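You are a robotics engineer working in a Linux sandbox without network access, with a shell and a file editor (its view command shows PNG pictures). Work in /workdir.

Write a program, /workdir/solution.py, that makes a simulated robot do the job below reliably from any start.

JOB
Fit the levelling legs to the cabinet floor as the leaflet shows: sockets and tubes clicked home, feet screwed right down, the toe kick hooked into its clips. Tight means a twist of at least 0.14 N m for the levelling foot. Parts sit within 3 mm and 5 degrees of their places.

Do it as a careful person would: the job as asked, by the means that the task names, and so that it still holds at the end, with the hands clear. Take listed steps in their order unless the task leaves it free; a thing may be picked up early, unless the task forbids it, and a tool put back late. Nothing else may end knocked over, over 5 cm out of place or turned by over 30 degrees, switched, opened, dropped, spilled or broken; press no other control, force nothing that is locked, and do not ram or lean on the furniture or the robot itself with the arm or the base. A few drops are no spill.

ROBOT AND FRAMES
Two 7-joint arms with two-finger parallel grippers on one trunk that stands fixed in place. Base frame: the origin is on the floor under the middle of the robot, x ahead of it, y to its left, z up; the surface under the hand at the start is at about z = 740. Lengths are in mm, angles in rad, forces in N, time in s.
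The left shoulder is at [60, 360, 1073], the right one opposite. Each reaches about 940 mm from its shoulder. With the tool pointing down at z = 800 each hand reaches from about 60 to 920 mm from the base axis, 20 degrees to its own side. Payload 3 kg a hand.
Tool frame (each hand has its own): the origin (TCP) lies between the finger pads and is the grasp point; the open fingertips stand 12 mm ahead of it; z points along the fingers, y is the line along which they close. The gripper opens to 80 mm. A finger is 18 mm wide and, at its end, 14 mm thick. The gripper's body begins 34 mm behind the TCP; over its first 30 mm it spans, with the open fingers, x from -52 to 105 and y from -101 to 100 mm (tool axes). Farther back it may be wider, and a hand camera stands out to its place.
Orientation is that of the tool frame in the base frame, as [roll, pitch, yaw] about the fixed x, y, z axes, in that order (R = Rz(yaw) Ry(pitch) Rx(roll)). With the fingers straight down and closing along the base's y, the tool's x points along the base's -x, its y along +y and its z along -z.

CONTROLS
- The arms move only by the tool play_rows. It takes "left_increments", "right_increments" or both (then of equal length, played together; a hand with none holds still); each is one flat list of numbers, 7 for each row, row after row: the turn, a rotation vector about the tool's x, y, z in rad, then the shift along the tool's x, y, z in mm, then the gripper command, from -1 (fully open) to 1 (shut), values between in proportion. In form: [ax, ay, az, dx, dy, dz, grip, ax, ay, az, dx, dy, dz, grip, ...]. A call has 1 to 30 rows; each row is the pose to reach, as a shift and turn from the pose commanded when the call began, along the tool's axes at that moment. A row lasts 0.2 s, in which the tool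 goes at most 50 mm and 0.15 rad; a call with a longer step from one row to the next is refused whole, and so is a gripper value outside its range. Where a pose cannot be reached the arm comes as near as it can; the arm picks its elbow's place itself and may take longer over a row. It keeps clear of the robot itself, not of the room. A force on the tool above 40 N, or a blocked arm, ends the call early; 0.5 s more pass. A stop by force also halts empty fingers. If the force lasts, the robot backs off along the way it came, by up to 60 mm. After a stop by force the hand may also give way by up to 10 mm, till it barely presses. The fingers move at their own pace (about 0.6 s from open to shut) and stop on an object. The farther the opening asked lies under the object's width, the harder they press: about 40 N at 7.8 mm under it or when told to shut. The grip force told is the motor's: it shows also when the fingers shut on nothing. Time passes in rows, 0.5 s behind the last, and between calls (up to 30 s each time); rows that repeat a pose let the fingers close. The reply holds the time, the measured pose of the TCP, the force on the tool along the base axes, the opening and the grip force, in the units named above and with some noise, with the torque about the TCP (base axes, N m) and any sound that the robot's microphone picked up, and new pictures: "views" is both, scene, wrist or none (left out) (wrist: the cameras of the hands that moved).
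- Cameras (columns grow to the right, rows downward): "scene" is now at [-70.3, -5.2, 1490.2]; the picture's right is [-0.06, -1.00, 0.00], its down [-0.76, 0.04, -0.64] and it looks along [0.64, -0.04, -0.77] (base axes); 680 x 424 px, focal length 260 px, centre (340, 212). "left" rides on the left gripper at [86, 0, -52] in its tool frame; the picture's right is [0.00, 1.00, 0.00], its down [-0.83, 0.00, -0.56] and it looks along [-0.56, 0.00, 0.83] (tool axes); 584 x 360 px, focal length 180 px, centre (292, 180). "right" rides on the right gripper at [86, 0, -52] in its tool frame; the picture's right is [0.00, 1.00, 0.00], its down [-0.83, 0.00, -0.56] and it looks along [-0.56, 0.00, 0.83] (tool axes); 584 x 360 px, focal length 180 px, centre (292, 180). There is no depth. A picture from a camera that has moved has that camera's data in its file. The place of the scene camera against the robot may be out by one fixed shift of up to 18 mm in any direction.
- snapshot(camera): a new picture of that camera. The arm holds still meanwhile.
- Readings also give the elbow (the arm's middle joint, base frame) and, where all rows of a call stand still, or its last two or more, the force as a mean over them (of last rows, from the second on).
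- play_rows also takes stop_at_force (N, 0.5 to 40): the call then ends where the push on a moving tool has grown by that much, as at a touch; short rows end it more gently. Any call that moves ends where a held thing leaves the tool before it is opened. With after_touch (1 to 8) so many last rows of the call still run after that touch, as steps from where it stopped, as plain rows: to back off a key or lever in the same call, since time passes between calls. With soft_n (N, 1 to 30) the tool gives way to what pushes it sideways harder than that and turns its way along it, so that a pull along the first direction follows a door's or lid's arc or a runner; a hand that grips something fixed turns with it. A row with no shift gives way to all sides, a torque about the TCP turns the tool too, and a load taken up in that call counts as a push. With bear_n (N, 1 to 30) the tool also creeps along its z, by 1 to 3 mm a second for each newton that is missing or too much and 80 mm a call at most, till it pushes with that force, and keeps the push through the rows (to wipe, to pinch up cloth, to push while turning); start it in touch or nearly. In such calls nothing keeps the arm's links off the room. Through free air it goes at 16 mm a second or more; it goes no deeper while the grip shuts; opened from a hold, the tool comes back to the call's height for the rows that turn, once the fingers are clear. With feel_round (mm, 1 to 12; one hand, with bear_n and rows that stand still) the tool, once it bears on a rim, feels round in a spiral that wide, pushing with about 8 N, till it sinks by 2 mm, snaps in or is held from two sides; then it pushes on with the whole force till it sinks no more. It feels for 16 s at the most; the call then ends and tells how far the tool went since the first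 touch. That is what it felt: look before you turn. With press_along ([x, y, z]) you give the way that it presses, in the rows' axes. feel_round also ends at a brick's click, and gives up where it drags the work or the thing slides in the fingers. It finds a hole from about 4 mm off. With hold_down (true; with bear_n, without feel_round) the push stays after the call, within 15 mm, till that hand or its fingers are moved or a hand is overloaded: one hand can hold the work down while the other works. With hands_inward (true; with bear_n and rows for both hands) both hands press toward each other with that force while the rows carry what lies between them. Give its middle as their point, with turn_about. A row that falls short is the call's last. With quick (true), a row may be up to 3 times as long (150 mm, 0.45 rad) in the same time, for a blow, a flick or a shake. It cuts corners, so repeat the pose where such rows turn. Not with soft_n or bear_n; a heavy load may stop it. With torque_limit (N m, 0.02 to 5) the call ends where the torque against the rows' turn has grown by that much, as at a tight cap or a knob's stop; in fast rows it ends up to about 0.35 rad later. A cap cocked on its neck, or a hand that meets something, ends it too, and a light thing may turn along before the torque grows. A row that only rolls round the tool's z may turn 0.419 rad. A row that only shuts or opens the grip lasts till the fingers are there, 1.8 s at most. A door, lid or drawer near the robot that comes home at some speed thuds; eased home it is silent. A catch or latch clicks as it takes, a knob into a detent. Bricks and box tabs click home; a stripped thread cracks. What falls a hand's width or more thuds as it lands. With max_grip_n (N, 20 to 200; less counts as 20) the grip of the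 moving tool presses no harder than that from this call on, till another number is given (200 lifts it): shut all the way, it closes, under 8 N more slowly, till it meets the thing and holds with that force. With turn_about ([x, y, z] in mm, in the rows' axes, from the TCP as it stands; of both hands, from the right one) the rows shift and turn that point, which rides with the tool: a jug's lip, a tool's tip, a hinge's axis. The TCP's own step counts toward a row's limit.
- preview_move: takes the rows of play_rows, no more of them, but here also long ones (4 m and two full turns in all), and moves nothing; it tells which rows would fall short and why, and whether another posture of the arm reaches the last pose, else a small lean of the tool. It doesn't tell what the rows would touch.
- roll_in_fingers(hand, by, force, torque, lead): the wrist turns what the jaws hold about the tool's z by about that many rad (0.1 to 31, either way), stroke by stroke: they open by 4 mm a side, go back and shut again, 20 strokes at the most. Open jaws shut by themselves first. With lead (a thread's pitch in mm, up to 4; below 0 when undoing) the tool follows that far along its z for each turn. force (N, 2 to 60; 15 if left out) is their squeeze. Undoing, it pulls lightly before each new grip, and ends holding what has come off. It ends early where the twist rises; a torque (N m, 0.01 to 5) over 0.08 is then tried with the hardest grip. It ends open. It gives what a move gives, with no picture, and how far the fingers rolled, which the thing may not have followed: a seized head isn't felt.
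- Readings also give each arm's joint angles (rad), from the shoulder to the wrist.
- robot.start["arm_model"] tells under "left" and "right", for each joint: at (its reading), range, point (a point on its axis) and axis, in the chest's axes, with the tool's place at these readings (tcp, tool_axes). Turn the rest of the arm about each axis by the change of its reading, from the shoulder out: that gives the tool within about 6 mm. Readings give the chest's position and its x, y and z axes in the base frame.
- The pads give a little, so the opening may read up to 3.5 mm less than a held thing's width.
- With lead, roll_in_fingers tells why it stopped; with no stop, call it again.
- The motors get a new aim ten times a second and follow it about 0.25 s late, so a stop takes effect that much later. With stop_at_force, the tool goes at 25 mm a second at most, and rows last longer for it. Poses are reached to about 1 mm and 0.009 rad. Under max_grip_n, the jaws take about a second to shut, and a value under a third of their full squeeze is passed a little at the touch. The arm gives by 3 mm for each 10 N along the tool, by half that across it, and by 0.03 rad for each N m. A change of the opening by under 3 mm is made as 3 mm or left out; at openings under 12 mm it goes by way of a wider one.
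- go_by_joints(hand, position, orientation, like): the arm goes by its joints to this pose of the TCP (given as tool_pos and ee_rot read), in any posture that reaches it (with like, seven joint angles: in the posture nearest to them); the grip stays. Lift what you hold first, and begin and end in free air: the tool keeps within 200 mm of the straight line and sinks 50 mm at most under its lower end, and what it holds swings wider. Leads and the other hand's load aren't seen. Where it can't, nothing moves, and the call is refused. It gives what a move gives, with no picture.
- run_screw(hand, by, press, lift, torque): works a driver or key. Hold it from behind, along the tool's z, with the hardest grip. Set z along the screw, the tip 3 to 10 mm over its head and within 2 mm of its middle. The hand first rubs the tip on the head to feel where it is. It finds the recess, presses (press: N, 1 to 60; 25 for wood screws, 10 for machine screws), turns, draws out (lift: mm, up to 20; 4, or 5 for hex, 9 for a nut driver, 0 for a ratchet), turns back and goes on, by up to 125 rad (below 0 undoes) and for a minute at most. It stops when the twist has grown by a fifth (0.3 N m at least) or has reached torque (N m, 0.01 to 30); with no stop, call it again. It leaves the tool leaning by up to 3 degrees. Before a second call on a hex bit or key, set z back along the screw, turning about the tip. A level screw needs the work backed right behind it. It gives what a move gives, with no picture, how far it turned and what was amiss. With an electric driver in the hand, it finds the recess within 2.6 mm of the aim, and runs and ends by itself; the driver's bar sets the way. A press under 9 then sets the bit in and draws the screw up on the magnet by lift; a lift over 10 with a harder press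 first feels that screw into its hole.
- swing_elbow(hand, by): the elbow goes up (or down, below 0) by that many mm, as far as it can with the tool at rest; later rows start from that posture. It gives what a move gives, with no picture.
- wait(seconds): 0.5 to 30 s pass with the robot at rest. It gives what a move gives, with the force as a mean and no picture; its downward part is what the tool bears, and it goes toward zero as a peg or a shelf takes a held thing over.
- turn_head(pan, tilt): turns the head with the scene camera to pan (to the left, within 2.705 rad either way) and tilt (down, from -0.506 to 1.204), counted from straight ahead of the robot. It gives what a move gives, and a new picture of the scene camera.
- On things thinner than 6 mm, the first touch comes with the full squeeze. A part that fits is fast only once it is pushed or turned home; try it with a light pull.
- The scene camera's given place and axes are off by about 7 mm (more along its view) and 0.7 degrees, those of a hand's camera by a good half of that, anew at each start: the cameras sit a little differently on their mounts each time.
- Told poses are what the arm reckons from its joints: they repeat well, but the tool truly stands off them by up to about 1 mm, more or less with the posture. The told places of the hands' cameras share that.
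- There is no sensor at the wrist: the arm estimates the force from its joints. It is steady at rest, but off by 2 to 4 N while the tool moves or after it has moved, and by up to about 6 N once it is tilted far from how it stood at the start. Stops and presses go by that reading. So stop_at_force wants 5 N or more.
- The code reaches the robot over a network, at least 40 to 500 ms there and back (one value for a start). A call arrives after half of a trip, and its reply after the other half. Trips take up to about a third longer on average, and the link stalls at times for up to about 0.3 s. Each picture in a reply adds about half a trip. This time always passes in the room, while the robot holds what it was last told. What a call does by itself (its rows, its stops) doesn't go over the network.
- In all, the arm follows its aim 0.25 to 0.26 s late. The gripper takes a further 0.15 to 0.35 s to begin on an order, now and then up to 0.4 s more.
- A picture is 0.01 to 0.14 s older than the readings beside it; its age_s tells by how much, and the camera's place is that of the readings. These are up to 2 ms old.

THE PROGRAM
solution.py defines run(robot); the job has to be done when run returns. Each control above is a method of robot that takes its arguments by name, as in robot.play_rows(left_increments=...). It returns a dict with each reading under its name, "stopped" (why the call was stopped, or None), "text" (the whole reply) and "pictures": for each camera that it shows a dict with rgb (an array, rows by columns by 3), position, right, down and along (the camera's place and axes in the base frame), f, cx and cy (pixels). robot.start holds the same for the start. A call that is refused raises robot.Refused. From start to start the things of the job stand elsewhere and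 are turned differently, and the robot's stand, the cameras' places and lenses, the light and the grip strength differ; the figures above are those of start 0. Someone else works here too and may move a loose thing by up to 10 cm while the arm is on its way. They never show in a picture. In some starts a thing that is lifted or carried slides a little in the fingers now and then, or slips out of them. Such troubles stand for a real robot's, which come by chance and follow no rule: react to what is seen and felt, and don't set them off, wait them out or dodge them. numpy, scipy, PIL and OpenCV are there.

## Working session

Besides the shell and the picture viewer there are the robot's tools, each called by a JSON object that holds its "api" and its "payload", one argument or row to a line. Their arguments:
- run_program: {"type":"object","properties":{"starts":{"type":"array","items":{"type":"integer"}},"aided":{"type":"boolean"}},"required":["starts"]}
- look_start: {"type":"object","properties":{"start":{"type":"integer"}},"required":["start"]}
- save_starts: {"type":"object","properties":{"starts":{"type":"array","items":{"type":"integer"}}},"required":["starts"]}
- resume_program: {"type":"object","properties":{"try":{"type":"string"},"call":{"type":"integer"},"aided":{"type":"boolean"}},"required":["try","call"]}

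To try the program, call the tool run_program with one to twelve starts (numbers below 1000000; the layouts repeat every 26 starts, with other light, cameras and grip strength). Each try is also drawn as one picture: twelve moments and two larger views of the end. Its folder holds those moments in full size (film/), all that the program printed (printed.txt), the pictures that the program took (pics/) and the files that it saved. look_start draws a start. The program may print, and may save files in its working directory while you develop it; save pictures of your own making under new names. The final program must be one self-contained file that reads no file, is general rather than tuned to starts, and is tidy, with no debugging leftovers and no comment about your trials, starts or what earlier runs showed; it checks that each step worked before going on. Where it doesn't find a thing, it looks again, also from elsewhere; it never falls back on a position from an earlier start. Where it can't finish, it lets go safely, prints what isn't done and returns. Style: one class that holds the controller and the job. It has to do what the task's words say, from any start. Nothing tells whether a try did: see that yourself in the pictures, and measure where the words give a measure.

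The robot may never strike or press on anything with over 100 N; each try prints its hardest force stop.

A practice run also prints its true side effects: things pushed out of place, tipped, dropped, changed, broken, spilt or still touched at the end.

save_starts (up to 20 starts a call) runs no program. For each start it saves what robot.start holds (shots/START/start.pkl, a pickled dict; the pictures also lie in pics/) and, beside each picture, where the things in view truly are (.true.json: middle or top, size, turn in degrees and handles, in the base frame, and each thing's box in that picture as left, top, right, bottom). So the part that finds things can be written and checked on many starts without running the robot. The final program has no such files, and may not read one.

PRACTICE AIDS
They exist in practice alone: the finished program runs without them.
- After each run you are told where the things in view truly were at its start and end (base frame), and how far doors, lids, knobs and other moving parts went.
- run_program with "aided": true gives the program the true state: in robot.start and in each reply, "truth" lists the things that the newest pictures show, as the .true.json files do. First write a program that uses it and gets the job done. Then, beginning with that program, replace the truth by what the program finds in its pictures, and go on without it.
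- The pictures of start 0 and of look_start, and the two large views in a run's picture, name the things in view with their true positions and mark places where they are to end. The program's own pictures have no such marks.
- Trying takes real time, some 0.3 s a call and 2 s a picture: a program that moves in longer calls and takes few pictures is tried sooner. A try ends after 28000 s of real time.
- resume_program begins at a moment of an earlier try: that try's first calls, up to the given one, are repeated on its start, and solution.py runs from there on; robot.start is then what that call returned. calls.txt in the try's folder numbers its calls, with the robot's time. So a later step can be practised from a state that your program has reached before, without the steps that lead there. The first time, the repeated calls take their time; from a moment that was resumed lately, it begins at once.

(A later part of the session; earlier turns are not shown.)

```bash
cd /workdir && cat src/b_vision.py
```

```text
# ---------------------------------------------------------------------------- pictures

def project(view, points):
    seen = (points - view.place) @ view.axes
    return seen[..., :2] / np.maximum(seen[..., 2:], 1.0) * view.f + view.centre


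def sample(image, pixels):
    """Bilinear samples of an image at an array of pixel positions; zero outside it."""
    flat = pixels.reshape(-1, 2).astype(np.float32)
    padded = np.concatenate([flat, np.zeros((-len(flat) % 512 or 512, 2), np.float32)])
    values = cv2.remap(image, padded.reshape(-1, 512, 2), None, cv2.INTER_LINEAR)
    return values.reshape((-1,) + image.shape[2:])[:len(flat)].reshape(pixels.shape[:-1] + image.shape[2:])


def ramp(values, zero, one):
    return np.clip((values - zero) / (one - zero), 0, 1)


def cover(view, blocks, grow=0):
    """The pixels that convex blocks cover, as a picture of ones and zeros."""
    mask = np.zeros(view.rgb.shape[:2], np.uint8)
    for block in blocks:
        hull = cv2.convexHull(np.round(project(view, block) * 8).astype(np.int32))
        cv2.fillConvexPoly(mask, hull, 1, shift=3)
    return cv2.dilate(mask, np.ones((2 * grow + 1,) * 2)).astype(np.float32)


def placed_pieces(kind, placed):
    return [apply(placed, piece) for piece in pieces(kind)]


def screened(view, things):
    """The view with whatever some things cover taken as unseen."""
    covered = cover(view, [piece for thing in things for piece in placed_pieces(thing.kind, thing.pose)], 3)
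    return Record(**{**vars(view), 'visible': view.visible * (1 - covered)})


def tones_of(rgb, neutral):
    """How much each pixel looks like each material; neutral marks the grey panel."""
    red, green, blue = cv2.GaussianBlur(rgb, (0, 0), 0.7).transpose(2, 0, 1)
    light, warmth = (red + green + blue) / 3, (red - blue) / (red + blue + 0.05)
    plain = ramp(warmth, 0.22, 0.10)
    bluish = np.where(neutral, ramp(cv2.GaussianBlur(warmth, (0, 0), 1.0), -0.003, -0.022), ramp(warmth, 0.13, 0.02))
    return {'plain': plain * ramp(light, 0.15, 0.35),
            'black': plain * ramp(light, 0.68, 0.42),
            'grey': bluish * ramp(light, 0.25, 0.5),
            'orange': ramp((red - green) / (red + green + 0.1), 0.17, 0.29),
            'wood': (1 - plain) * ramp(blue, 0.3, 0.7),
            'white': plain * ramp(light, 0.9, 1.4)}


def outline(view, kind, placed, spacing=2.0):
    """Points on the outline of a thing as the view sees it, and their outward normals in the picture."""
    hulls = []
    for points in placed_pieces(kind, placed):
        pixels = project(view, points)
        order = cv2.convexHull(pixels.astype(np.float32), returnPoints=False)[:, 0]
        sides = np.roll(pixels[order], -1, 0) - pixels[order]
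        hulls.append((points[order], pixels[order], sides, unit(sides[:, ::-1] * [1, -1])))
    found = []
    for hull in hulls:
        points, _, sides, normals = hull
        lengths = np.linalg.norm(sides, axis=1) + 1e-9
        ends = np.cumsum(lengths)
        along = np.arange(0, ends[-1], max(spacing, ends[-1] / 400))
        k = np.searchsorted(ends, along)
        spots = points[k] + (np.roll(points, -1, 0) - points)[k] * (1 - (ends[k] - along) / lengths[k])[:, None]
        free = (spots - view.place) @ view.axes[:, 2] > 20
        for other in hulls:
            if other is not hull:
                free &= (project(view, spots) @ other[3].T - (other[1] * other[3]).sum(1)).max(1) > 0
        found.append(np.hstack([spots, normals[k]])[free])
    found = np.vstack(found)
    return found[:, :3], found[:, 3:]


def edges(view, image, pixels, normals, reach):
    """How far out along each normal the image falls most, and where that is a clear, visible edge."""
    offsets = np.arange(-reach - 2, reach + 2.1, 0.25)
    line = pixels[:, None] + normals[:, None] * offsets[:, None]
    profile, colours, at = sample(image, line), sample(view.rgb, line), offsets[2:-2]
    fall = profile[:, :-4] - profile[:, 4:]
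    peak = (fall * (1 - 0.4 * (at / reach) ** 2))[:, 6:-6].argmax(1) + 6
    near = abs(at - at[peak][:, None]) < 1.6
    change = np.linalg.norm(colours[:, :-4] - colours[:, 4:], axis=2) * near
    weight = np.clip(change - 0.6 * change.max(1, keepdims=True), 0, None) + 1e-9 * near
    hidden = ((sample(view.visible, line)[:, 2:-2] < 0.99) & near).any(1)
    return (weight * at).sum(1) / weight.sum(1), (fall[np.arange(len(peak)), peak] > 0.12) & ~hidden


def fit_outline(views, kind, placed, slack, reaches, expected=None, frame=None):
    """The pose whose outline lies on the edges in the views, and the share of the outline that does.

    Slack is how far it may be from the expected pose, along and about the axes of a frame.
    Both are the first guess unless given.
    """
    expected = placed if expected is None else expected
    frame = expected if frame is None else frame
    into, stiffness, share = np.linalg.inv(frame), np.diag(1 / np.asarray(slack, float) ** 2), 0.0
    for reach in reaches:
        rows, misses, seen = [np.zeros((0, 6))], [np.zeros(0)], 0
        for view in views:
            points, normals = outline(view, kind, placed)
            pixels = project(view, points)
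            shown = sample(view.visible, pixels) > 0.99
            if shown.sum() < 8:
                continue
            points, normals, pixels = points[shown], normals[shown], pixels[shown]
            depth = (points - view.place) @ view.axes[:, 2:]
            zoom = np.clip(200 / np.median(depth), 1, 2.2)
            offset, clear = edges(view, view.tones[SHAPES[kind].tone], pixels, normals, reach * zoom)
            pull = np.column_stack([normals * view.f, -((pixels - view.centre) * normals).sum(1)]) / depth / zoom
            pull = pull @ view.axes.T @ frame[:3, :3]
            rows.append(np.hstack([pull, np.cross(apply(into, points), pull)])[clear])
            misses.append(offset[clear] / zoom)
            seen += len(points)
        rows, misses = np.vstack(rows), np.concatenate(misses)
        moved = into @ placed @ np.linalg.inv(expected) @ frame
        moved, step = np.concatenate([moved[:3, 3], rotvec(moved[:3, :3])]), np.zeros(6)
        for scale in (reach, 0.4 * reach, 0.25 * reach):
            weight = 1 / (1 + ((misses - rows @ step) / scale) ** 2) ** 2
            step = np.linalg.solve(rows.T * weight @ rows + stiffness, rows.T @ (weight * misses) - stiffness @ moved)
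        placed = frame @ pose(step[:3], turn(step[3:], 1)) @ into @ placed
        share = (abs(misses - rows @ step) < 0.9).sum() / max(seen, 20)
    return placed, share


def fit_lying(views, kind, placed, play, reaches):
    """Like fit_outline for a loose part, which is taken to lie in one of its rests if the views allow."""
    lean = 0.02 * play
    placed, share = fit_outline(views, kind, placed, [play] * 3 + [lean, lean, lean if kind == 'clip' else 1e-3], reaches)
    odd = min((rest - tilt(placed) for rest in SHAPES[kind].rests), key=abs)
    if abs(odd) < 12:
        even = pose(placed[:3, 3], turn(levelled(placed)[:3, 1], np.radians(odd)) @ placed[:3, :3])
        even, most = fit_outline(views, kind, even, [play] * 3 + [1e-4, 1e-4, lean], (2, 2), frame=pose(even[:3, 3]))
        if most > share - 0.05:
            return even, most
    return placed, share


def best_shift(views, kind, placed, shifts, width):
    """The shifted pose with the most contrast across its outline, and that contrast."""
    total, count = np.zeros(len(shifts)), 0
    for view in views:
        points, normals = outline(view, kind, placed, 4.0)
        pixels = project(view, points + shifts[:, None])
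        across = normals * width * view.f / np.linalg.norm(points - view.place, axis=1, keepdims=True)
        inner, outer = (sample(view.tones[SHAPES[kind].tone], pixels + side * across) for side in (-1, 1))
        shown = sample(view.visible, pixels - across) * sample(view.visible, pixels + across)
        total += ((inner - outer) * shown).sum(1)
        count += shown.sum(1)
    contrast = total / (count + 0.2 * np.max(count) + 10)
    return shifted(placed, shifts[contrast.argmax()]), contrast.max()


def aim_view(view, mount):
    """Set the view's true place and axes from the told ones and the error of the camera's mount."""
    view.place = view.told[:3, 3] + view.told[:3, :3] @ mount[:3]
    view.axes = view.told[:3, :3] @ turn(mount[3:], 1)


def panel_marks(panel):
    """Points on the rims of the holes and the panel's edges, and neighbours along and outward."""
    rim, run = circle(1, 0, 20), np.linspace(-0.95, 0.95, 25)[:, None]
    points, outward = [hole + HOLE_RADIUS * rim for hole in HOLES], [-rim] * 4
    for side in circle(1, 0, 4):
        points.append((side + run * np.cross(UP, side)) * [*PANEL_HALF, 0])
        outward.append(np.tile(side, (len(run), 1)))
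    points, outward = np.vstack(points), np.vstack(outward)
    return [apply(panel, points + 0.1 * step) for step in (0, np.cross(UP, outward), outward)]


def fit_panel(views, panel, mount, mount_slack, reaches):
    """The panel's pose and the camera's mount that agree best with the views, and the share of edges that fit."""
    def level(values):
        return pose(values[:3], turn(UP, values[3]))

    def misses(values, found):
        points = panel_marks(level(values))[0]
        parts = [(values - start) / slack]
        for view, (pixels, normals, clear) in zip(views, found):
            aim_view(view, values[4:])
            parts.append(((project(view, points[clear]) - pixels[clear]) * normals[clear]).sum(1))
        return np.concatenate(parts)

    start = np.concatenate([panel[:3, 3], [heading(panel[:3, 0])], mount])
    slack = np.concatenate([[30, 30, 3 if mount_slack > 0.5 else 0.02, 0.3], mount_slack * np.repeat([8, 0.01], 3)])
    values = start
    for reach in reaches:
        found = []
        for view in views:
            aim_view(view, values[4:])
            pixels, along, outward = (project(view, points) for points in panel_marks(level(values)))
            normals = unit((along - pixels)[:, ::-1] * [1, -1])
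            normals *= np.sign(((outward - pixels) * normals).sum(1, keepdims=True))
            offset, clear = edges(view, view.rgb[..., 2].copy(), pixels, normals, reach)
            found.append((pixels + normals * offset[:, None], normals, clear))
        result = least_squares(misses, values, args=(found,), loss='cauchy', f_scale=0.15 * reach, x_scale=slack)
        values = result.x
    return level(values), values[4:], np.mean(abs(misses(values, found)) < 0.7)


def best_views(views, place, count):
    """The views that show the most of the space round a place, from nearest and most nearly above."""
    def worth(view):
        shown = sample(view.visible, project(view, place + np.vstack([circle(30, 0, 12), circle(12, 0, 6)]))).mean()
        ray = view.place - place
        return (shown - 0.4) * unit(ray)[2] / max(np.linalg.norm(ray), 200)

    return [view for view in sorted(views, key=worth, reverse=True)[:count] if worth(view) > 0]


def blobs(views, tone, low, high):
    """Places between two corners of the bench where all views agree that there is a material."""
    xs, ys = np.arange(low[0], high[0], 4.0), np.arange(low[1], high[1], 4.0)
    evidence = np.zeros((len(xs), len(ys)), np.float32)
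    for level in (BENCH_Z + 15, BENCH_Z + 33, BENCH_Z + 50):
        marks = sum(sample(np.dstack([view.tones[tone] * view.visible, view.visible]),
                           project(view, grid(xs, ys, [level]))) for view in views)
        share = (marks[:, 0] / (marks[:, 1] + 0.2)).reshape(evidence.shape)
        evidence = np.maximum(evidence, cv2.GaussianBlur(share, (0, 0), 1.6))
    found = []
    while evidence.max() > 0.5 and len(found) < 24:
        i, k = np.unravel_index(evidence.argmax(), evidence.shape)
        found.append(np.array([xs[i], ys[k], BENCH_Z]))
        cv2.circle(evidence, (int(k), int(i)), 9, 0, -1)
    return found


def filled(views, kind, placed, taken=()):
    """How much of a part's picture has its material and is not explained by the parts taken."""
    good = area = 0.0
    for view in views:
        mask = cover(view, placed_pieces(kind, placed)) * view.visible
        others = cover(view, [piece for part in taken for piece in placed_pieces(part.kind, part.pose)])
        good += (mask * (1 - others) * view.tones[SHAPES[kind].tone]).sum()
        area += mask.sum()
    return good / (area + 1)


def guesses_at(views, kind, place):
    """The best fits of a kind of part, lying in any way near a place."""
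    shifts = grid(np.arange(-20, 21, 5), np.arange(-20, 21, 5), [1, 8, 20])
    rough = []
    for rest in SHAPES[kind].rests:
        if kind == 'tube' and rest == 180:
            continue
        span = np.pi if kind == 'tube' else 2 * np.pi
        yaws = [0] if rest % 180 == 0 and kind != 'clip' else np.arange(0, span - 0.01, np.pi / 6)
        rough += [best_shift(views[:3], kind, resting(kind, rest, yaw, place), shifts, 4) for yaw in yaws]
    rough = [placed for placed, contrast in sorted(rough, key=lambda entry: -entry[1])[:3] if contrast > 0.25]
    fits = [fit_lying(views, kind, placed, 20, (6, 5, 4, 3, 2, 2)) for placed in rough]
    return [Record(kind=kind, pose=placed, score=share * filled(views, kind, placed), views=views)
            for placed, share in fits]


def open_end(views, tube):
    """Above zero where the views show the tube's bore at its top, below where at its bottom."""
    vote = 0.0
    for view, end in product(views, (1, -1)):
        rim = project(view, apply(tube, circle(12, 36 * end, 24)))
        facing = unit(view.place - apply(tube, 36 * end * UP)) @ tube[:3, 2] * end
        if facing > 0.25 and sample(view.visible, rim).min() > 0.99:
            core = project(view, apply(tube, np.vstack([circle(radius, 36 * end, 12) for radius in (2, 4, 6)])))
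            depth = (np.median(sample(view.rgb, rim)) + 0.01) / (np.percentile(sample(view.rgb, core), 30) + 0.01)
            size = min(cv2.minAreaRect(rim.astype(np.float32))[1])
            vote += end * ramp(size, 7, 12) * np.clip(2 * np.log(depth / 2.6), -1, 1.5)
    return vote
```

```bash
cd /workdir && cat src/c_motion.py
```

```text
class LegFitter:
    """The controller and the job."""

    def __init__(self, robot):
        self.robot = robot
        self.state = robot.start
        self.arms = robot.start['arm_model']
        self.chest = pose(robot.start['chest position'], np.array(robot.start['chest axes']).T)
        self.offset = {hand: np.zeros(3) for hand in HANDS}
        self.mount = {hand: np.zeros(6) for hand in HANDS}
        self.white = {hand: np.full(3, 128.0) for hand in HANDS}
        self.opening = {hand: 80.0 for hand in HANDS}
        self.held = {hand: None for hand in HANDS}
        self.parked = set()
        self.panel = self.kick = self.leaflet = None
        self.fixtures, self.loose, self.fitted = [], [], []
        self.failed_grasps = []
        self.surveys = self.snaps = 0

    # ------------------------------------------------------------------------ kinematics

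    def measured(self, hand):
        axes = Rotation.from_euler('xyz', self.state[hand + '_ee_rot']).as_matrix()
        return pose(self.state[hand + '_tool_pos'] + self.offset[hand], axes)

    def joints(self, hand):
        return np.array(self.state[hand + '_joint angles'], float)

    def forward(self, hand, angles):
        """Tool poses, joint places and joint axes for rows of joint angles."""
        arm = self.arms[hand]
        axes = np.tile(self.chest[:3, :3], (len(angles), 1, 1))
        origin = np.tile(self.chest[:3, 3] + self.offset[hand], (len(angles), 1))
        places, lines = [], []
        for i in range(7):
            point, line = np.array(arm['point'][i]), unit(arm['axis'][i])
            cross = np.cross(np.eye(3), line)
            change = (angles[:, i] - arm['at'][i])[:, None, None]
            places.append(axes @ point + origin)
            lines.append(axes @ line)
            axes = axes @ (np.eye(3) + np.sin(change) * cross + (1 - np.cos(change)) * (cross @ cross))
            origin = places[-1] - axes @ point
        tools = np.tile(np.eye(4), (len(angles), 1, 1))
        tools[:, :3, :3] = axes @ np.array(arm['tool_axes']).T
        tools[:, :3, 3] = axes @ np.array(arm['tcp']) + origin
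        return tools, np.stack(places, 1), np.stack(lines, 1)

    @staticmethod
    def errors(tools, goals):
        spin = rotvec(goals[:, :3, :3] @ tools[:, :3, :3].transpose(0, 2, 1))
        return np.hstack([(goals[:, :3, 3] - tools[:, :3, 3]) / 300, spin])

    def inverse(self, hand, goals, seeds=None):
        """Joint angles for the poses, and the strain of each posture (infinite out of reach).

        Without seeds the posture is an easy one with the elbow up; with seeds it is the
        nearest to them, as the arm itself would take it.
        """
        low, high = np.array(self.arms[hand]['range']).T
        low[3] = 0.52
        angles = self.easy_postures(hand, goals) if seeds is None else seeds.copy()
        for i in range(36 if seeds is None else 14):
            tools, places, lines = self.forward(hand, angles)
            levers = np.cross(lines, tools[:, None, :3, 3] - places) / 300
            jacobian = np.concatenate([levers, lines], 2).transpose(0, 2, 1)
            drift = np.zeros_like(angles)
            if seeds is None and i < 28:
                drift = np.clip(low + 0.55 - angles, 0, None) - np.clip(angles - high + 0.55, 0, None)
                drift[:, 3] = 0
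                drift = 0.5 * drift - 0.08 * angles * [0, 0, 1, 0, 0.5, 0, 0]
            wanted = self.errors(tools, goals)[..., None] - jacobian @ drift[..., None]
            normal = jacobian @ jacobian.transpose(0, 2, 1) + 4e-4 * np.eye(6)
            step = (jacobian.transpose(0, 2, 1) @ np.linalg.solve(normal, wanted))[..., 0] + drift
            step *= np.minimum(1, 0.4 / (abs(step).max(1, keepdims=True) + 1e-9))
            angles = np.clip(angles + step, low + 0.03, high - 0.03)
        tools, places, _ = self.forward(hand, angles)
        missed = np.linalg.norm(self.errors(tools, goals), axis=1) > 0.003
        room = np.minimum(angles - low, high - angles)
        strain = (np.clip(0.5 - room, 0, None) ** 2).sum(1) * 12 + 0.25 * angles[:, 2] ** 2 + 0.1 * angles[:, 4] ** 2
        odd = (abs(angles[:, [0, 2]]).max(1) > 1.7) | (angles[:, 1] < -0.7)
        cramped = self.clearance(places[:, 5:], self.fixtures, 85) < 85
        return angles, np.where(missed | odd | cramped, np.inf, strain)

    def easy_postures(self, hand, goals):
        """Elbow-up postures that face the poses, with the last joint turned to suit them."""
        arm = self.arms[hand]
        reach = goals[:, :3, 3] - 200 * goals[:, :3, 2] - apply(self.chest, arm['point'][0])
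        angles = np.tile([0.0, 0.45, 0.0, 1.95, 0.0, 0.75, 0.0], (len(goals), 1))
        angles[:, 0] = np.arctan2(reach[:, 1], reach[:, 0]) * np.sign(arm['axis'][0][2])
        tools, _, lines = self.forward(hand, angles)
        left = tools[:, :3, :3].transpose(0, 2, 1) @ goals[:, :3, :3]
        twist = np.arctan2(left[:, 1, 0] - left[:, 0, 1], left[:, 0, 0] + left[:, 1, 1])
        twist *= np.sign((lines[:, 6] * tools[:, :3, 2]).sum(1))
        middle = np.mean(arm['range'][6])
        angles[:, 6] = np.clip((twist - middle + np.pi) % (2 * np.pi) - np.pi + middle, *arm['range'][6])
        return angles

    # ------------------------------------------------------------------------ room

    def things(self, *without):
        return [thing for thing in self.fixtures + self.loose + self.fitted
                if all(thing is not other for other in without)]

    @staticmethod
    def clearance(clouds, things, most=25.0):
        """For each cloud of points its distance from the things and the bench, up to a limit."""
        low, high = clouds.min(1), clouds.max(1)
        gaps = np.minimum(2.5 * (low[:, 2] - BENCH_Z), most)
        for thing in things:
            box = apply(thing.pose, np.vstack([corners(solid) for solid in bulk(thing.kind)]))
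            first, last = box.min(0) - most, box.max(0) + most
            near = np.flatnonzero((high > first).all(1) & (low < last).all(1) & (gaps > 0))
            cloud, point = np.nonzero(((clouds[near] > first) & (clouds[near] < last)).all(2))
            points = apply(np.linalg.inv(thing.pose), clouds[near[cloud], point])
            np.minimum.at(gaps, near[cloud], distance(bulk(thing.kind), points))
        return gaps

    def load_points(self, hand):
        """Points over the hand and what it holds, in the tool's frame."""
        load = self.held[hand]
        if load is None:
            return hand_points(self.opening[hand])
        return np.vstack([hand_points(load.width), apply(load.within, skin_of(load.part.kind))])

    @staticmethod
    def raised(tools, points):
        """The tool poses lifted till the points pass over everything on the bench."""
        lowest = carried(tools, points)[..., 2].min(1)
        return shifted(tools, np.outer(np.clip(CLEAR_Z - lowest, 0, None), UP))

    # ------------------------------------------------------------------------ moving

    def play(self, hand, steps, **options):
        """Play rows: poses relative to the commanded one, in the tool's axes; false if they were stopped."""
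        grip = 1 - self.opening[hand] / 40
        rows = [float(x) for step in steps for x in (*rotvec(step[:3, :3]), *step[:3, 3], grip)]
        self.state = self.robot.play_rows(**{hand + '_increments': rows}, views='none', **options)
        self.snaps += 'snap' in self.state['text']
        return not self.state['stopped']

    def trace(self, hand, tools, **options):
        return self.play(hand, np.linalg.inv(self.measured(hand)) @ tools, **options)

    def glide(self, hand, goal, stride=20.0, **options):
        """Go straight to a pose; false if the move was stopped."""
        way = np.linalg.inv(self.measured(hand)) @ goal
        spin = rotvec(way[:3, :3])
        count = int(np.clip(max(np.linalg.norm(way[:3, 3]) / stride, np.linalg.norm(spin) / 0.1) + 1, 1, 30))
        shares = np.arange(1, count + 1) / count
        return self.play(hand, [pose(way[:3, 3] * s, turn(spin, s)) for s in shares], **options)

    def lift(self, hand, by, stride, **options):
        return self.glide(hand, shifted(self.measured(hand), by * UP), stride, **options)

    def reach(self, hand, goal):
        """Go to a pose in free air and take out what error remains; false if it is not reached."""
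        for _ in range(3):
            if not self.glide(hand, goal):
                return False
            if apart(self.measured(hand), goal)[0] < 1:
                break
        return apart(self.measured(hand), goal)[0] < 2.5

    def set_opening(self, hand, width):
        self.opening[hand] = float(min(width, 80))
        self.play(hand, [np.eye(4)] * 5)

    def swing(self, hand, angles):
        """Go by the joints to a posture, or by rows the same way if that is refused; false if it is not reached."""
        tools = self.forward(hand, np.linspace(self.joints(hand), angles, 61))[0]
        place, euler = tools[-1, :3, 3] - self.offset[hand], Rotation.from_matrix(tools[-1, :3, :3]).as_euler('xyz')
        try:
            self.state = self.robot.go_by_joints(hand=hand, position=place.tolist(), orientation=euler.tolist(),
                                                 like=angles.tolist())
        except self.robot.Refused:
            for leg in np.split(tools[1:], 4):
                if not self.trace(hand, leg) or apart(self.measured(hand), leg[-1])[0] > 12:
                    return False
        return apart(self.measured(hand), tools[-1])[0] < 12

    def route(self, hand, start, goal, depth=3):
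        """Postures that lead clear of everything from one posture to another, or none."""
        postures = np.linspace(start, goal, 17)
        tools, joints, _ = self.forward(hand, postures)
        places = tools[:, :3, 3]
        gaps = self.clearance(carried(tools, self.load_points(hand)), self.things())
        gaps = np.minimum(gaps, self.clearance(joints[:, 5:], self.fixtures, 100) - 75)
        stray = np.linalg.norm(places - np.linspace(places[0], places[-1], 17), axis=1).max()
        sinks = min(places[0, 2], places[-1, 2]) - places[:, 2].min()
        if stray < 110 and sinks < 30 and gaps.min() >= min(20, gaps[0] - 2, gaps[-1] - 2):
            return [goal]
        for detour in ([0, 0, 25], [-70, 0, 60], [-150, 0, 100]) if depth else ():
            middle = pose((places[0] + places[-1]) / 2 + detour, tools[8, :3, :3])
            angles, strain = self.inverse(hand, middle[None], postures[8:9])
            first = np.isfinite(strain[0]) and self.route(hand, start, angles[0], depth - 1)
            second = first and self.route(hand, angles[0], goal, depth - 1)
            if second:
                return first + second
        return None

    def travel(self, hand, angles):
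        """Carry the hand over the bench to a posture, with the other arm out of the way."""
        if hand in self.parked:
            self.park(OTHER[hand])
        self.parked.discard(hand)
        return self.follow(hand, angles)

    def follow(self, hand, angles):
        postures = self.route(hand, self.joints(hand), angles)
        return bool(postures) and all(self.swing(hand, posture) for posture in postures)

    def rise(self, hand):
        """Lift the hand straight up till it and its load pass over everything on the bench."""
        goal = self.raised(self.measured(hand)[None], self.load_points(hand))[0]
        return apart(goal, self.measured(hand))[0] < 3 or self.glide(hand, goal, 25)

    def park(self, hand):
        if hand not in self.parked:
            self.rise(hand)
            place = apply(self.chest, self.arms[hand]['point'][0]) * [1, 1, 0] + [270, 260 * SIDE[hand], 1010]
            angles = self.inverse(hand, pose(place, tool_axes(0.4 * SIDE[hand]))[None])[0][0]
            if self.follow(hand, angles):
                self.parked.add(hand)
```

```bash
cd /workdir && cat src/d_see.py
```

```text
    # ------------------------------------------------------------------------ looking

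    def look(self, hand):
        return self.view_of(hand, self.robot.snapshot(camera=hand)['pictures'][hand])

    def view_of(self, hand, picture):
        axes = Rotation.from_matrix(np.column_stack([picture[key] for key in ('right', 'down', 'along')]))
        view = Record(hand=hand, told=pose(picture['position'] + self.offset[hand], axes.as_matrix()),
                      f=picture['f'], centre=np.array([picture['cx'], picture['cy']]) - 0.5,
                      tool=self.measured(hand), width=self.state[hand + '_width'], raw=picture['rgb'])
        return self.develop(view)

    def develop(self, view):
        """Give a view the camera's true geometry, the panel as its white, and a mask of the hand."""
        aim_view(view, self.mount[view.hand])
        view.rgb = cv2.GaussianBlur((view.raw / self.white[view.hand]).astype(np.float32), (0, 0), 0.6)
        own = [apply(view.tool, block) for block in finger_blocks(view.width) + BODY_BLOCKS[:1]]
        view.visible = 1 - cover(view, own, 3)
        view.tones = tones_of(view.rgb, cover(view, placed_pieces('panel', self.panel.pose) if self.panel else [], 2))
        return view

    def unhidden(self, view, *sought):
        """The view without what the tall boards and the fitted parts hide."""
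        boards = [thing for thing in self.things(*sought) if thing.kind in ('kick', 'leaflet')]
        return screened(view, boards + [part for part in self.fitted if all(part is not thing for thing in sought)])

    def look_from(self, hand, tools, costs=0.0):
        """A view from the easiest of some tool poses that is high, clear and in reach, or none."""
        points = self.load_points(hand)
        tools = self.raised(np.array(tools), points)
        angles, strain = self.inverse(hand, tools)
        strain = strain + costs + np.where(self.clearance(carried(tools, points), self.things()) < 24, np.inf, 0)
        for k in np.argsort(strain)[:3]:
            if np.isfinite(strain[k]) and self.travel(hand, angles[k]):
                return self.look(hand)
        return None

    def look_over(self, hand, target, yaw=0.0, pitch=-0.3, away=255):
        """A view of a target, from as nearly the given side as the arm allows."""
        changes = grid([0, -0.4, 0.4], [0, 0.2, 0.4, 0.6])
        tools = [looking_at(target, away, yaw + change[0], pitch + change[1]) for change in changes]
        return self.look_from(hand, tools, 10 * abs(changes).sum(1))

    def find_panel(self, hand):
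        """Where the panel roughly lies, looking from several places if need be."""
        for x, y in ((600, 40), (650, 200), (560, -120), (720, 0)):
            view = self.look_over(hand, np.array([x, y * SIDE[hand], BENCH_Z]), pitch=-0.2, away=330)
            if view:
                middle = np.array([635, 0, BENCH_Z + PANEL_THICKNESS])
                shifts = grid(range(-200, 201, 8), range(-360, 361, 8), [0])
                placed, contrast = max((best_shift([view], 'panel', pose(middle, turn(UP, yaw)), shifts, 6)
                                        for yaw in (-0.1, 0, 0.1)), key=lambda entry: entry[1])
                if contrast > 0.25:
                    yield placed, view

    def calibrate(self, hand):
        """Learn the hand's camera and the arm's offset from the panel; gives the views taken."""
        side = SIDE[hand]
        for placed, first in self.find_panel(hand):
            views = [self.look_over(hand, apply(placed, [0, 25 * side, 0]), yaw * side, pitch, away) for yaw, pitch, away
                     in ((0, -0.1, 250), (-1.4, -0.35, 225), (-1.4, 0.05, 250), (1.1, -0.35, 215), (1.1, 0, 250))]
            views = [first] + [view for view in views if view]
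            inner = apply(placed, grid(range(-80, 81, 20), range(-70, 71, 20), [0]))
            self.white[hand] = np.median(np.vstack([sample(view.raw, project(view, inner)) for view in views]), 0)
            views = [self.develop(view) for view in views]
            placed, mount, share = fit_panel(views[1:], placed, np.zeros(6), 1, (10, 6, 3, 2))
            if share < 0.6 or len(views) < 4:
                continue
            self.mount[hand] = mount
            if self.panel is None:
                self.panel = Record(kind='panel', pose=placed)
                self.fixtures += [self.panel, Record(kind='jig', pose=placed)]
            views += self.sweep(hand)
            placed, self.mount[hand], _ = fit_panel(views, placed, mount, 1, (2, 2))
            self.offset[hand] = self.panel.pose[:3, 3] - placed[:3, 3]
            self.panel.pose = shifted(placed, self.offset[hand])
            for view in views:
                view.told, view.tool = shifted(view.told, self.offset[hand]), shifted(view.tool, self.offset[hand])
            return views
        raise Unfinished('the floor panel was not found')

    def sweep(self, hand):
        """Views over the hand's side of the bench, from other places each time."""
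        side, angle = SIDE[hand], 2.4 * self.surveys
        change = 35 * min(self.surveys, 1) * np.array([np.cos(angle), np.sin(angle), 0])
        columns = [0] * min(self.surveys, 1) + ([200, 450] if hand == 'left' else [190, 370, 540])
        views = []
        for k, y in enumerate(columns):
            for x, pitch in ((-80, -0.35), (170, -0.1))[::(-1) ** k]:
                views.append(self.look_over(hand, apply(self.panel.pose, change + [x, y * side, -8]), 0, pitch, 260))
        return [view for view in views if view]

    def fit_fixture(self, views, kind, guesses, spread, slack):
        """A fixture looked for round some guesses in the panel's frame; none if it does not show."""
        step = max(spread) / 20
        shifts = grid(*[np.arange(-size, size + 1, step) for size in spread], [0])
        views = best_views(views, apply(self.panel.pose, guesses[0][:3, 3]), 8)
        placed, _ = max((best_shift(views, kind, self.panel.pose @ guess, shifts, step) for guess in guesses),
                        key=lambda entry: entry[1])
        placed, share = fit_outline(views, kind, placed, slack, (max(step, 5), max(step / 2, 4), 4, 3, 2))
        return Record(kind=kind, pose=placed) if share > 0.3 else None

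    def find_fixtures(self, views):
        """Add the racks and the leaflet to the model of the bench."""
        for place in ([75, 300, 1], [75, -280, 7]):
            rack = self.fit_fixture(views, 'rack', [pose(place)], (30, 30), [5, 5, 5, 0.001, 0.001, 0.05])
            self.fixtures.append(rack or Record(kind='rack', pose=self.panel.pose @ pose(place)))
        leans = [pose([260, 0, -18], turn(UP, yaw) @ turn([0, 1, 0], -np.pi / 3)) for yaw in np.arange(-0.2, 0.21, 0.05)]
        self.leaflet = self.fit_fixture(views, 'leaflet', leans, (60, 240), [10, 10, 10, 0.03, 0.01, 0.03])
        self.fixtures += [self.leaflet] if self.leaflet else []

    def find_kick(self, views):
        """Add the toe kick to the model of the bench, or bring its place up to date."""
        stands = [pose([0, -420, 33], turn(UP, yaw)) for yaw in (0, -0.08, 0.08)]
        found = self.fit_fixture(views, 'kick', stands, (120, 120), [5, 5, 5, 0.05, 0.05, 0.05])
        if found and self.kick:
            self.kick.pose = found.pose
        elif found:
            self.kick = Record(kind='kick', pose=found.pose, views=[])
            self.fixtures += [self.kick, Record(kind='holder', pose=found.pose)]

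    def likelihood(self, part):
        """How well a fitted outline is borne out by the way the part would have to lie."""
        points = np.vstack(placed_pieces(part.kind, part.pose))
        gap = self.clearance(points[None], self.fixtures)[0]
        odd = min(abs(tilt(part.pose) - rest) for rest in SHAPES[part.kind].rests)
        sunk = BENCH_Z - points[:, 2].min()
        return part.score * ramp(gap, 24, 9) * ramp(sunk, 9, 4) * (1 - 0.25 * ramp(odd, 5, 20))

    def find_parts(self, views):
        """All the loose parts that the views show."""
        views = [self.unhidden(view) for view in views]
        middle, guesses, found = self.panel.pose[:2, 3], [], []
        wanted = {kind: count - len(self.legs_with(kind)) for kind, count in NEEDED.items()}
        for tone in {SHAPES[kind].tone for kind in NEEDED if wanted[kind]}:
            for place in blobs(views, tone, middle - [220, 610], middle + [400, 610]):
                for kind in [kind for kind in NEEDED if wanted[kind] and SHAPES[kind].tone == tone]:
                    guesses += guesses_at(best_views(views, place + 20 * UP, 4), kind, place)
        for guess in sorted(guesses, key=self.likelihood, reverse=True):
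            alike = [part for part in found if SHAPES[part.kind].tone == SHAPES[guess.kind].tone]
            room = all(apart(part.pose, guess.pose)[0] > 24 for part in found + self.fitted)
            if (wanted[guess.kind] and room and self.likelihood(guess) > 0.2
                    and filled(guess.views, guess.kind, guess.pose, alike) > 0.4):
                wanted[guess.kind] -= 1
                found.append(guess)
        found = [Record(kind=part.kind, pose=part.pose, views=part.views, vote=0.0, tries=0) for part in found]
        for part in found:
            self.judge_ends(part, views, found)
        return found

    def judge_ends(self, part, views, neighbours):
        """Turn a tube's pose so that its z points to the end which the views show to be open."""
        if part.kind == 'tube':
            for view in views:
                depth = np.linalg.norm(part.pose[:3, 3] - view.place)
                before = [thing for thing in neighbours
                          if thing is not part and np.linalg.norm(thing.pose[:3, 3] - view.place) < depth]
                part.vote += open_end([screened(view, before)], part.pose)
            if part.vote < 0:
                part.pose, part.vote = part.pose @ pose(axes=turn([0, 1, 0], np.pi)), -part.vote

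    def look_into(self, tube):
        """Look at the ends of a tube till it is sure which of them is open."""
        for attempt in range(4):
            if tube.vote >= 1:
                return
            ends = [end for end in (1, -1) if end * tube.pose[2, 2] > -0.5]
            choices = [(end, side, pitch, lead) for end in ends for side in (0, -0.5, 0.5)
                       for pitch in (-0.1, 0.15) for lead in (0, 60)]
            tools, costs = [], []
            for end, side, pitch, lead in choices:
                mouth, yaw = apply(tube.pose, 36 * end * UP), heading(-end * tube.pose[:3, 2]) + side
                tool = looking_at(mouth - lead * turn(UP, yaw)[:, 0], 210, yaw, pitch)
                camera = apply(self.raised(tool[None], hand_points(80.0))[0], CAMERA_AT)
                ray = unit(camera - mouth)
                blocked = self.clearance((mouth + np.outer(np.arange(12, 120, 6), ray))[None], self.things(tube))[0] < 8
                tools.append(tool)
                costs.append(12 * (1 - end * ray @ tube.pose[:3, 2]) + 10 * blocked + 3 * ((end + attempt) % 4 == 2))
            hand = 'left' if tube.pose[1, 3] > 0 else 'right'
            costs = np.array(costs) + 2 * attempt * np.cos(np.arange(len(costs)) * attempt)
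            view = self.look_from(hand, tools, costs) or self.look_from(OTHER[hand], tools, costs)
            if view is None:
                return
            self.confirm(tube, [view])

    def confirm(self, part, views):
        """Refine the pose of a part from fresh views; false if it is not about where it was."""
        views = [self.unhidden(view, part) for view in views]
        placed = best_shift(views, part.kind, part.pose, grid(range(-14, 15, 2), range(-14, 15, 2), [0]), 2)[0]
        known = part.views if apart(placed, part.pose)[0] < 5 else []
        if part.kind == 'kick':
            placed = fit_outline(views + known, 'kick', placed, [1, 1, 1, 0.01, 0.01, 0.01], (5, 4, 3, 2))[0]
        else:
            placed = fit_lying(views + known, part.kind, placed, 1, (5, 4, 3, 2))[0]
        if fit_outline(views, part.kind, placed, [1e-4] * 6, (2,))[1] < 0.35 or filled(views, part.kind, placed) < 0.65:
            return False
        part.pose, part.views = placed, (views + known)[:5]
        self.judge_ends(part, views, self.loose)
        return True

    def undisturbed(self, view):
        """Whether the loose parts that a view shows well are still where they were."""
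        view = self.unhidden(view)
        for part in self.loose:
            shown = sample(view.visible, project(view, np.vstack(placed_pieces(part.kind, part.pose)))).mean()
            steep = unit(view.place - part.pose[:3, 3])[2] > 0.55
            if shown > 0.8 and steep and filled([view], part.kind, part.pose) < 0.3:
                return False
        return True

    def missing(self):
        known = [thing.kind for thing in self.things()]
        return [kind for kind, count in {**NEEDED, 'kick': 1}.items() if known.count(kind) < count]

    def survey(self, *views):
        """Find the loose things anew, and look once more from elsewhere if some do not show."""
        for _ in range(2):
            self.surveys += 1
            for hand in sorted(HANDS, key=lambda hand: hand in self.parked):
                views = [*views, *self.sweep(hand)]
            self.find_kick(views)
            self.loose = self.find_parts(views)
            if not self.missing():
                return

    def track_panel(self, view, *others):
        """Follow the panel, which has some play in its jig, and the parts fitted to it."""
        view = screened(view, self.loose + self.fitted + list(others))
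        placed = fit_panel([view], self.panel.pose, self.mount[view.hand], 1e-3, (4, 3, 2))[0]
        if apart(placed, self.panel.pose)[0] < 6:
            for part in self.fitted:
                part.pose = placed @ np.linalg.inv(self.panel.pose) @ part.pose
            self.panel.pose = placed

    def look_in_hand(self, hand):
        """Measure how the part sits in the fingers; gives the view, or none if the part does not show."""
        load, view = self.held[hand], self.look(hand)
        kind, expected = load.part.kind, view.tool @ load.within
        slack = [0.6, 0.1, 0.6, 0.003, 0.03, 0.05 if kind == 'clip' else 0.003]
        slips = sorted(grid([-6, 0, 6], [-6, 0, 6], [-0.3, 0, 0.3]), key=lambda slip: abs(slip) @ [1, 1, 25])
        best, most = None, 0.3
        for x, z, lean in slips:
            placed = view.tool @ pose([x, 0, z], turn([0, 1, 0], lean)) @ load.within
            placed = fit_outline([view], kind, placed, slack, (7, 5, 3), frame=view.tool)[0]
            placed, share = fit_outline([view], kind, placed, slack, (2, 2), expected, view.tool)
            worth = share - np.dot(apart(placed, expected), [0.015, 0.004])
            if worth > most:
                best, most = placed, worth
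            if most > 0.65:
                break
        if best is None:
            return None
        load.within, load.part.pose = np.linalg.inv(view.tool) @ best, best
        return view
```

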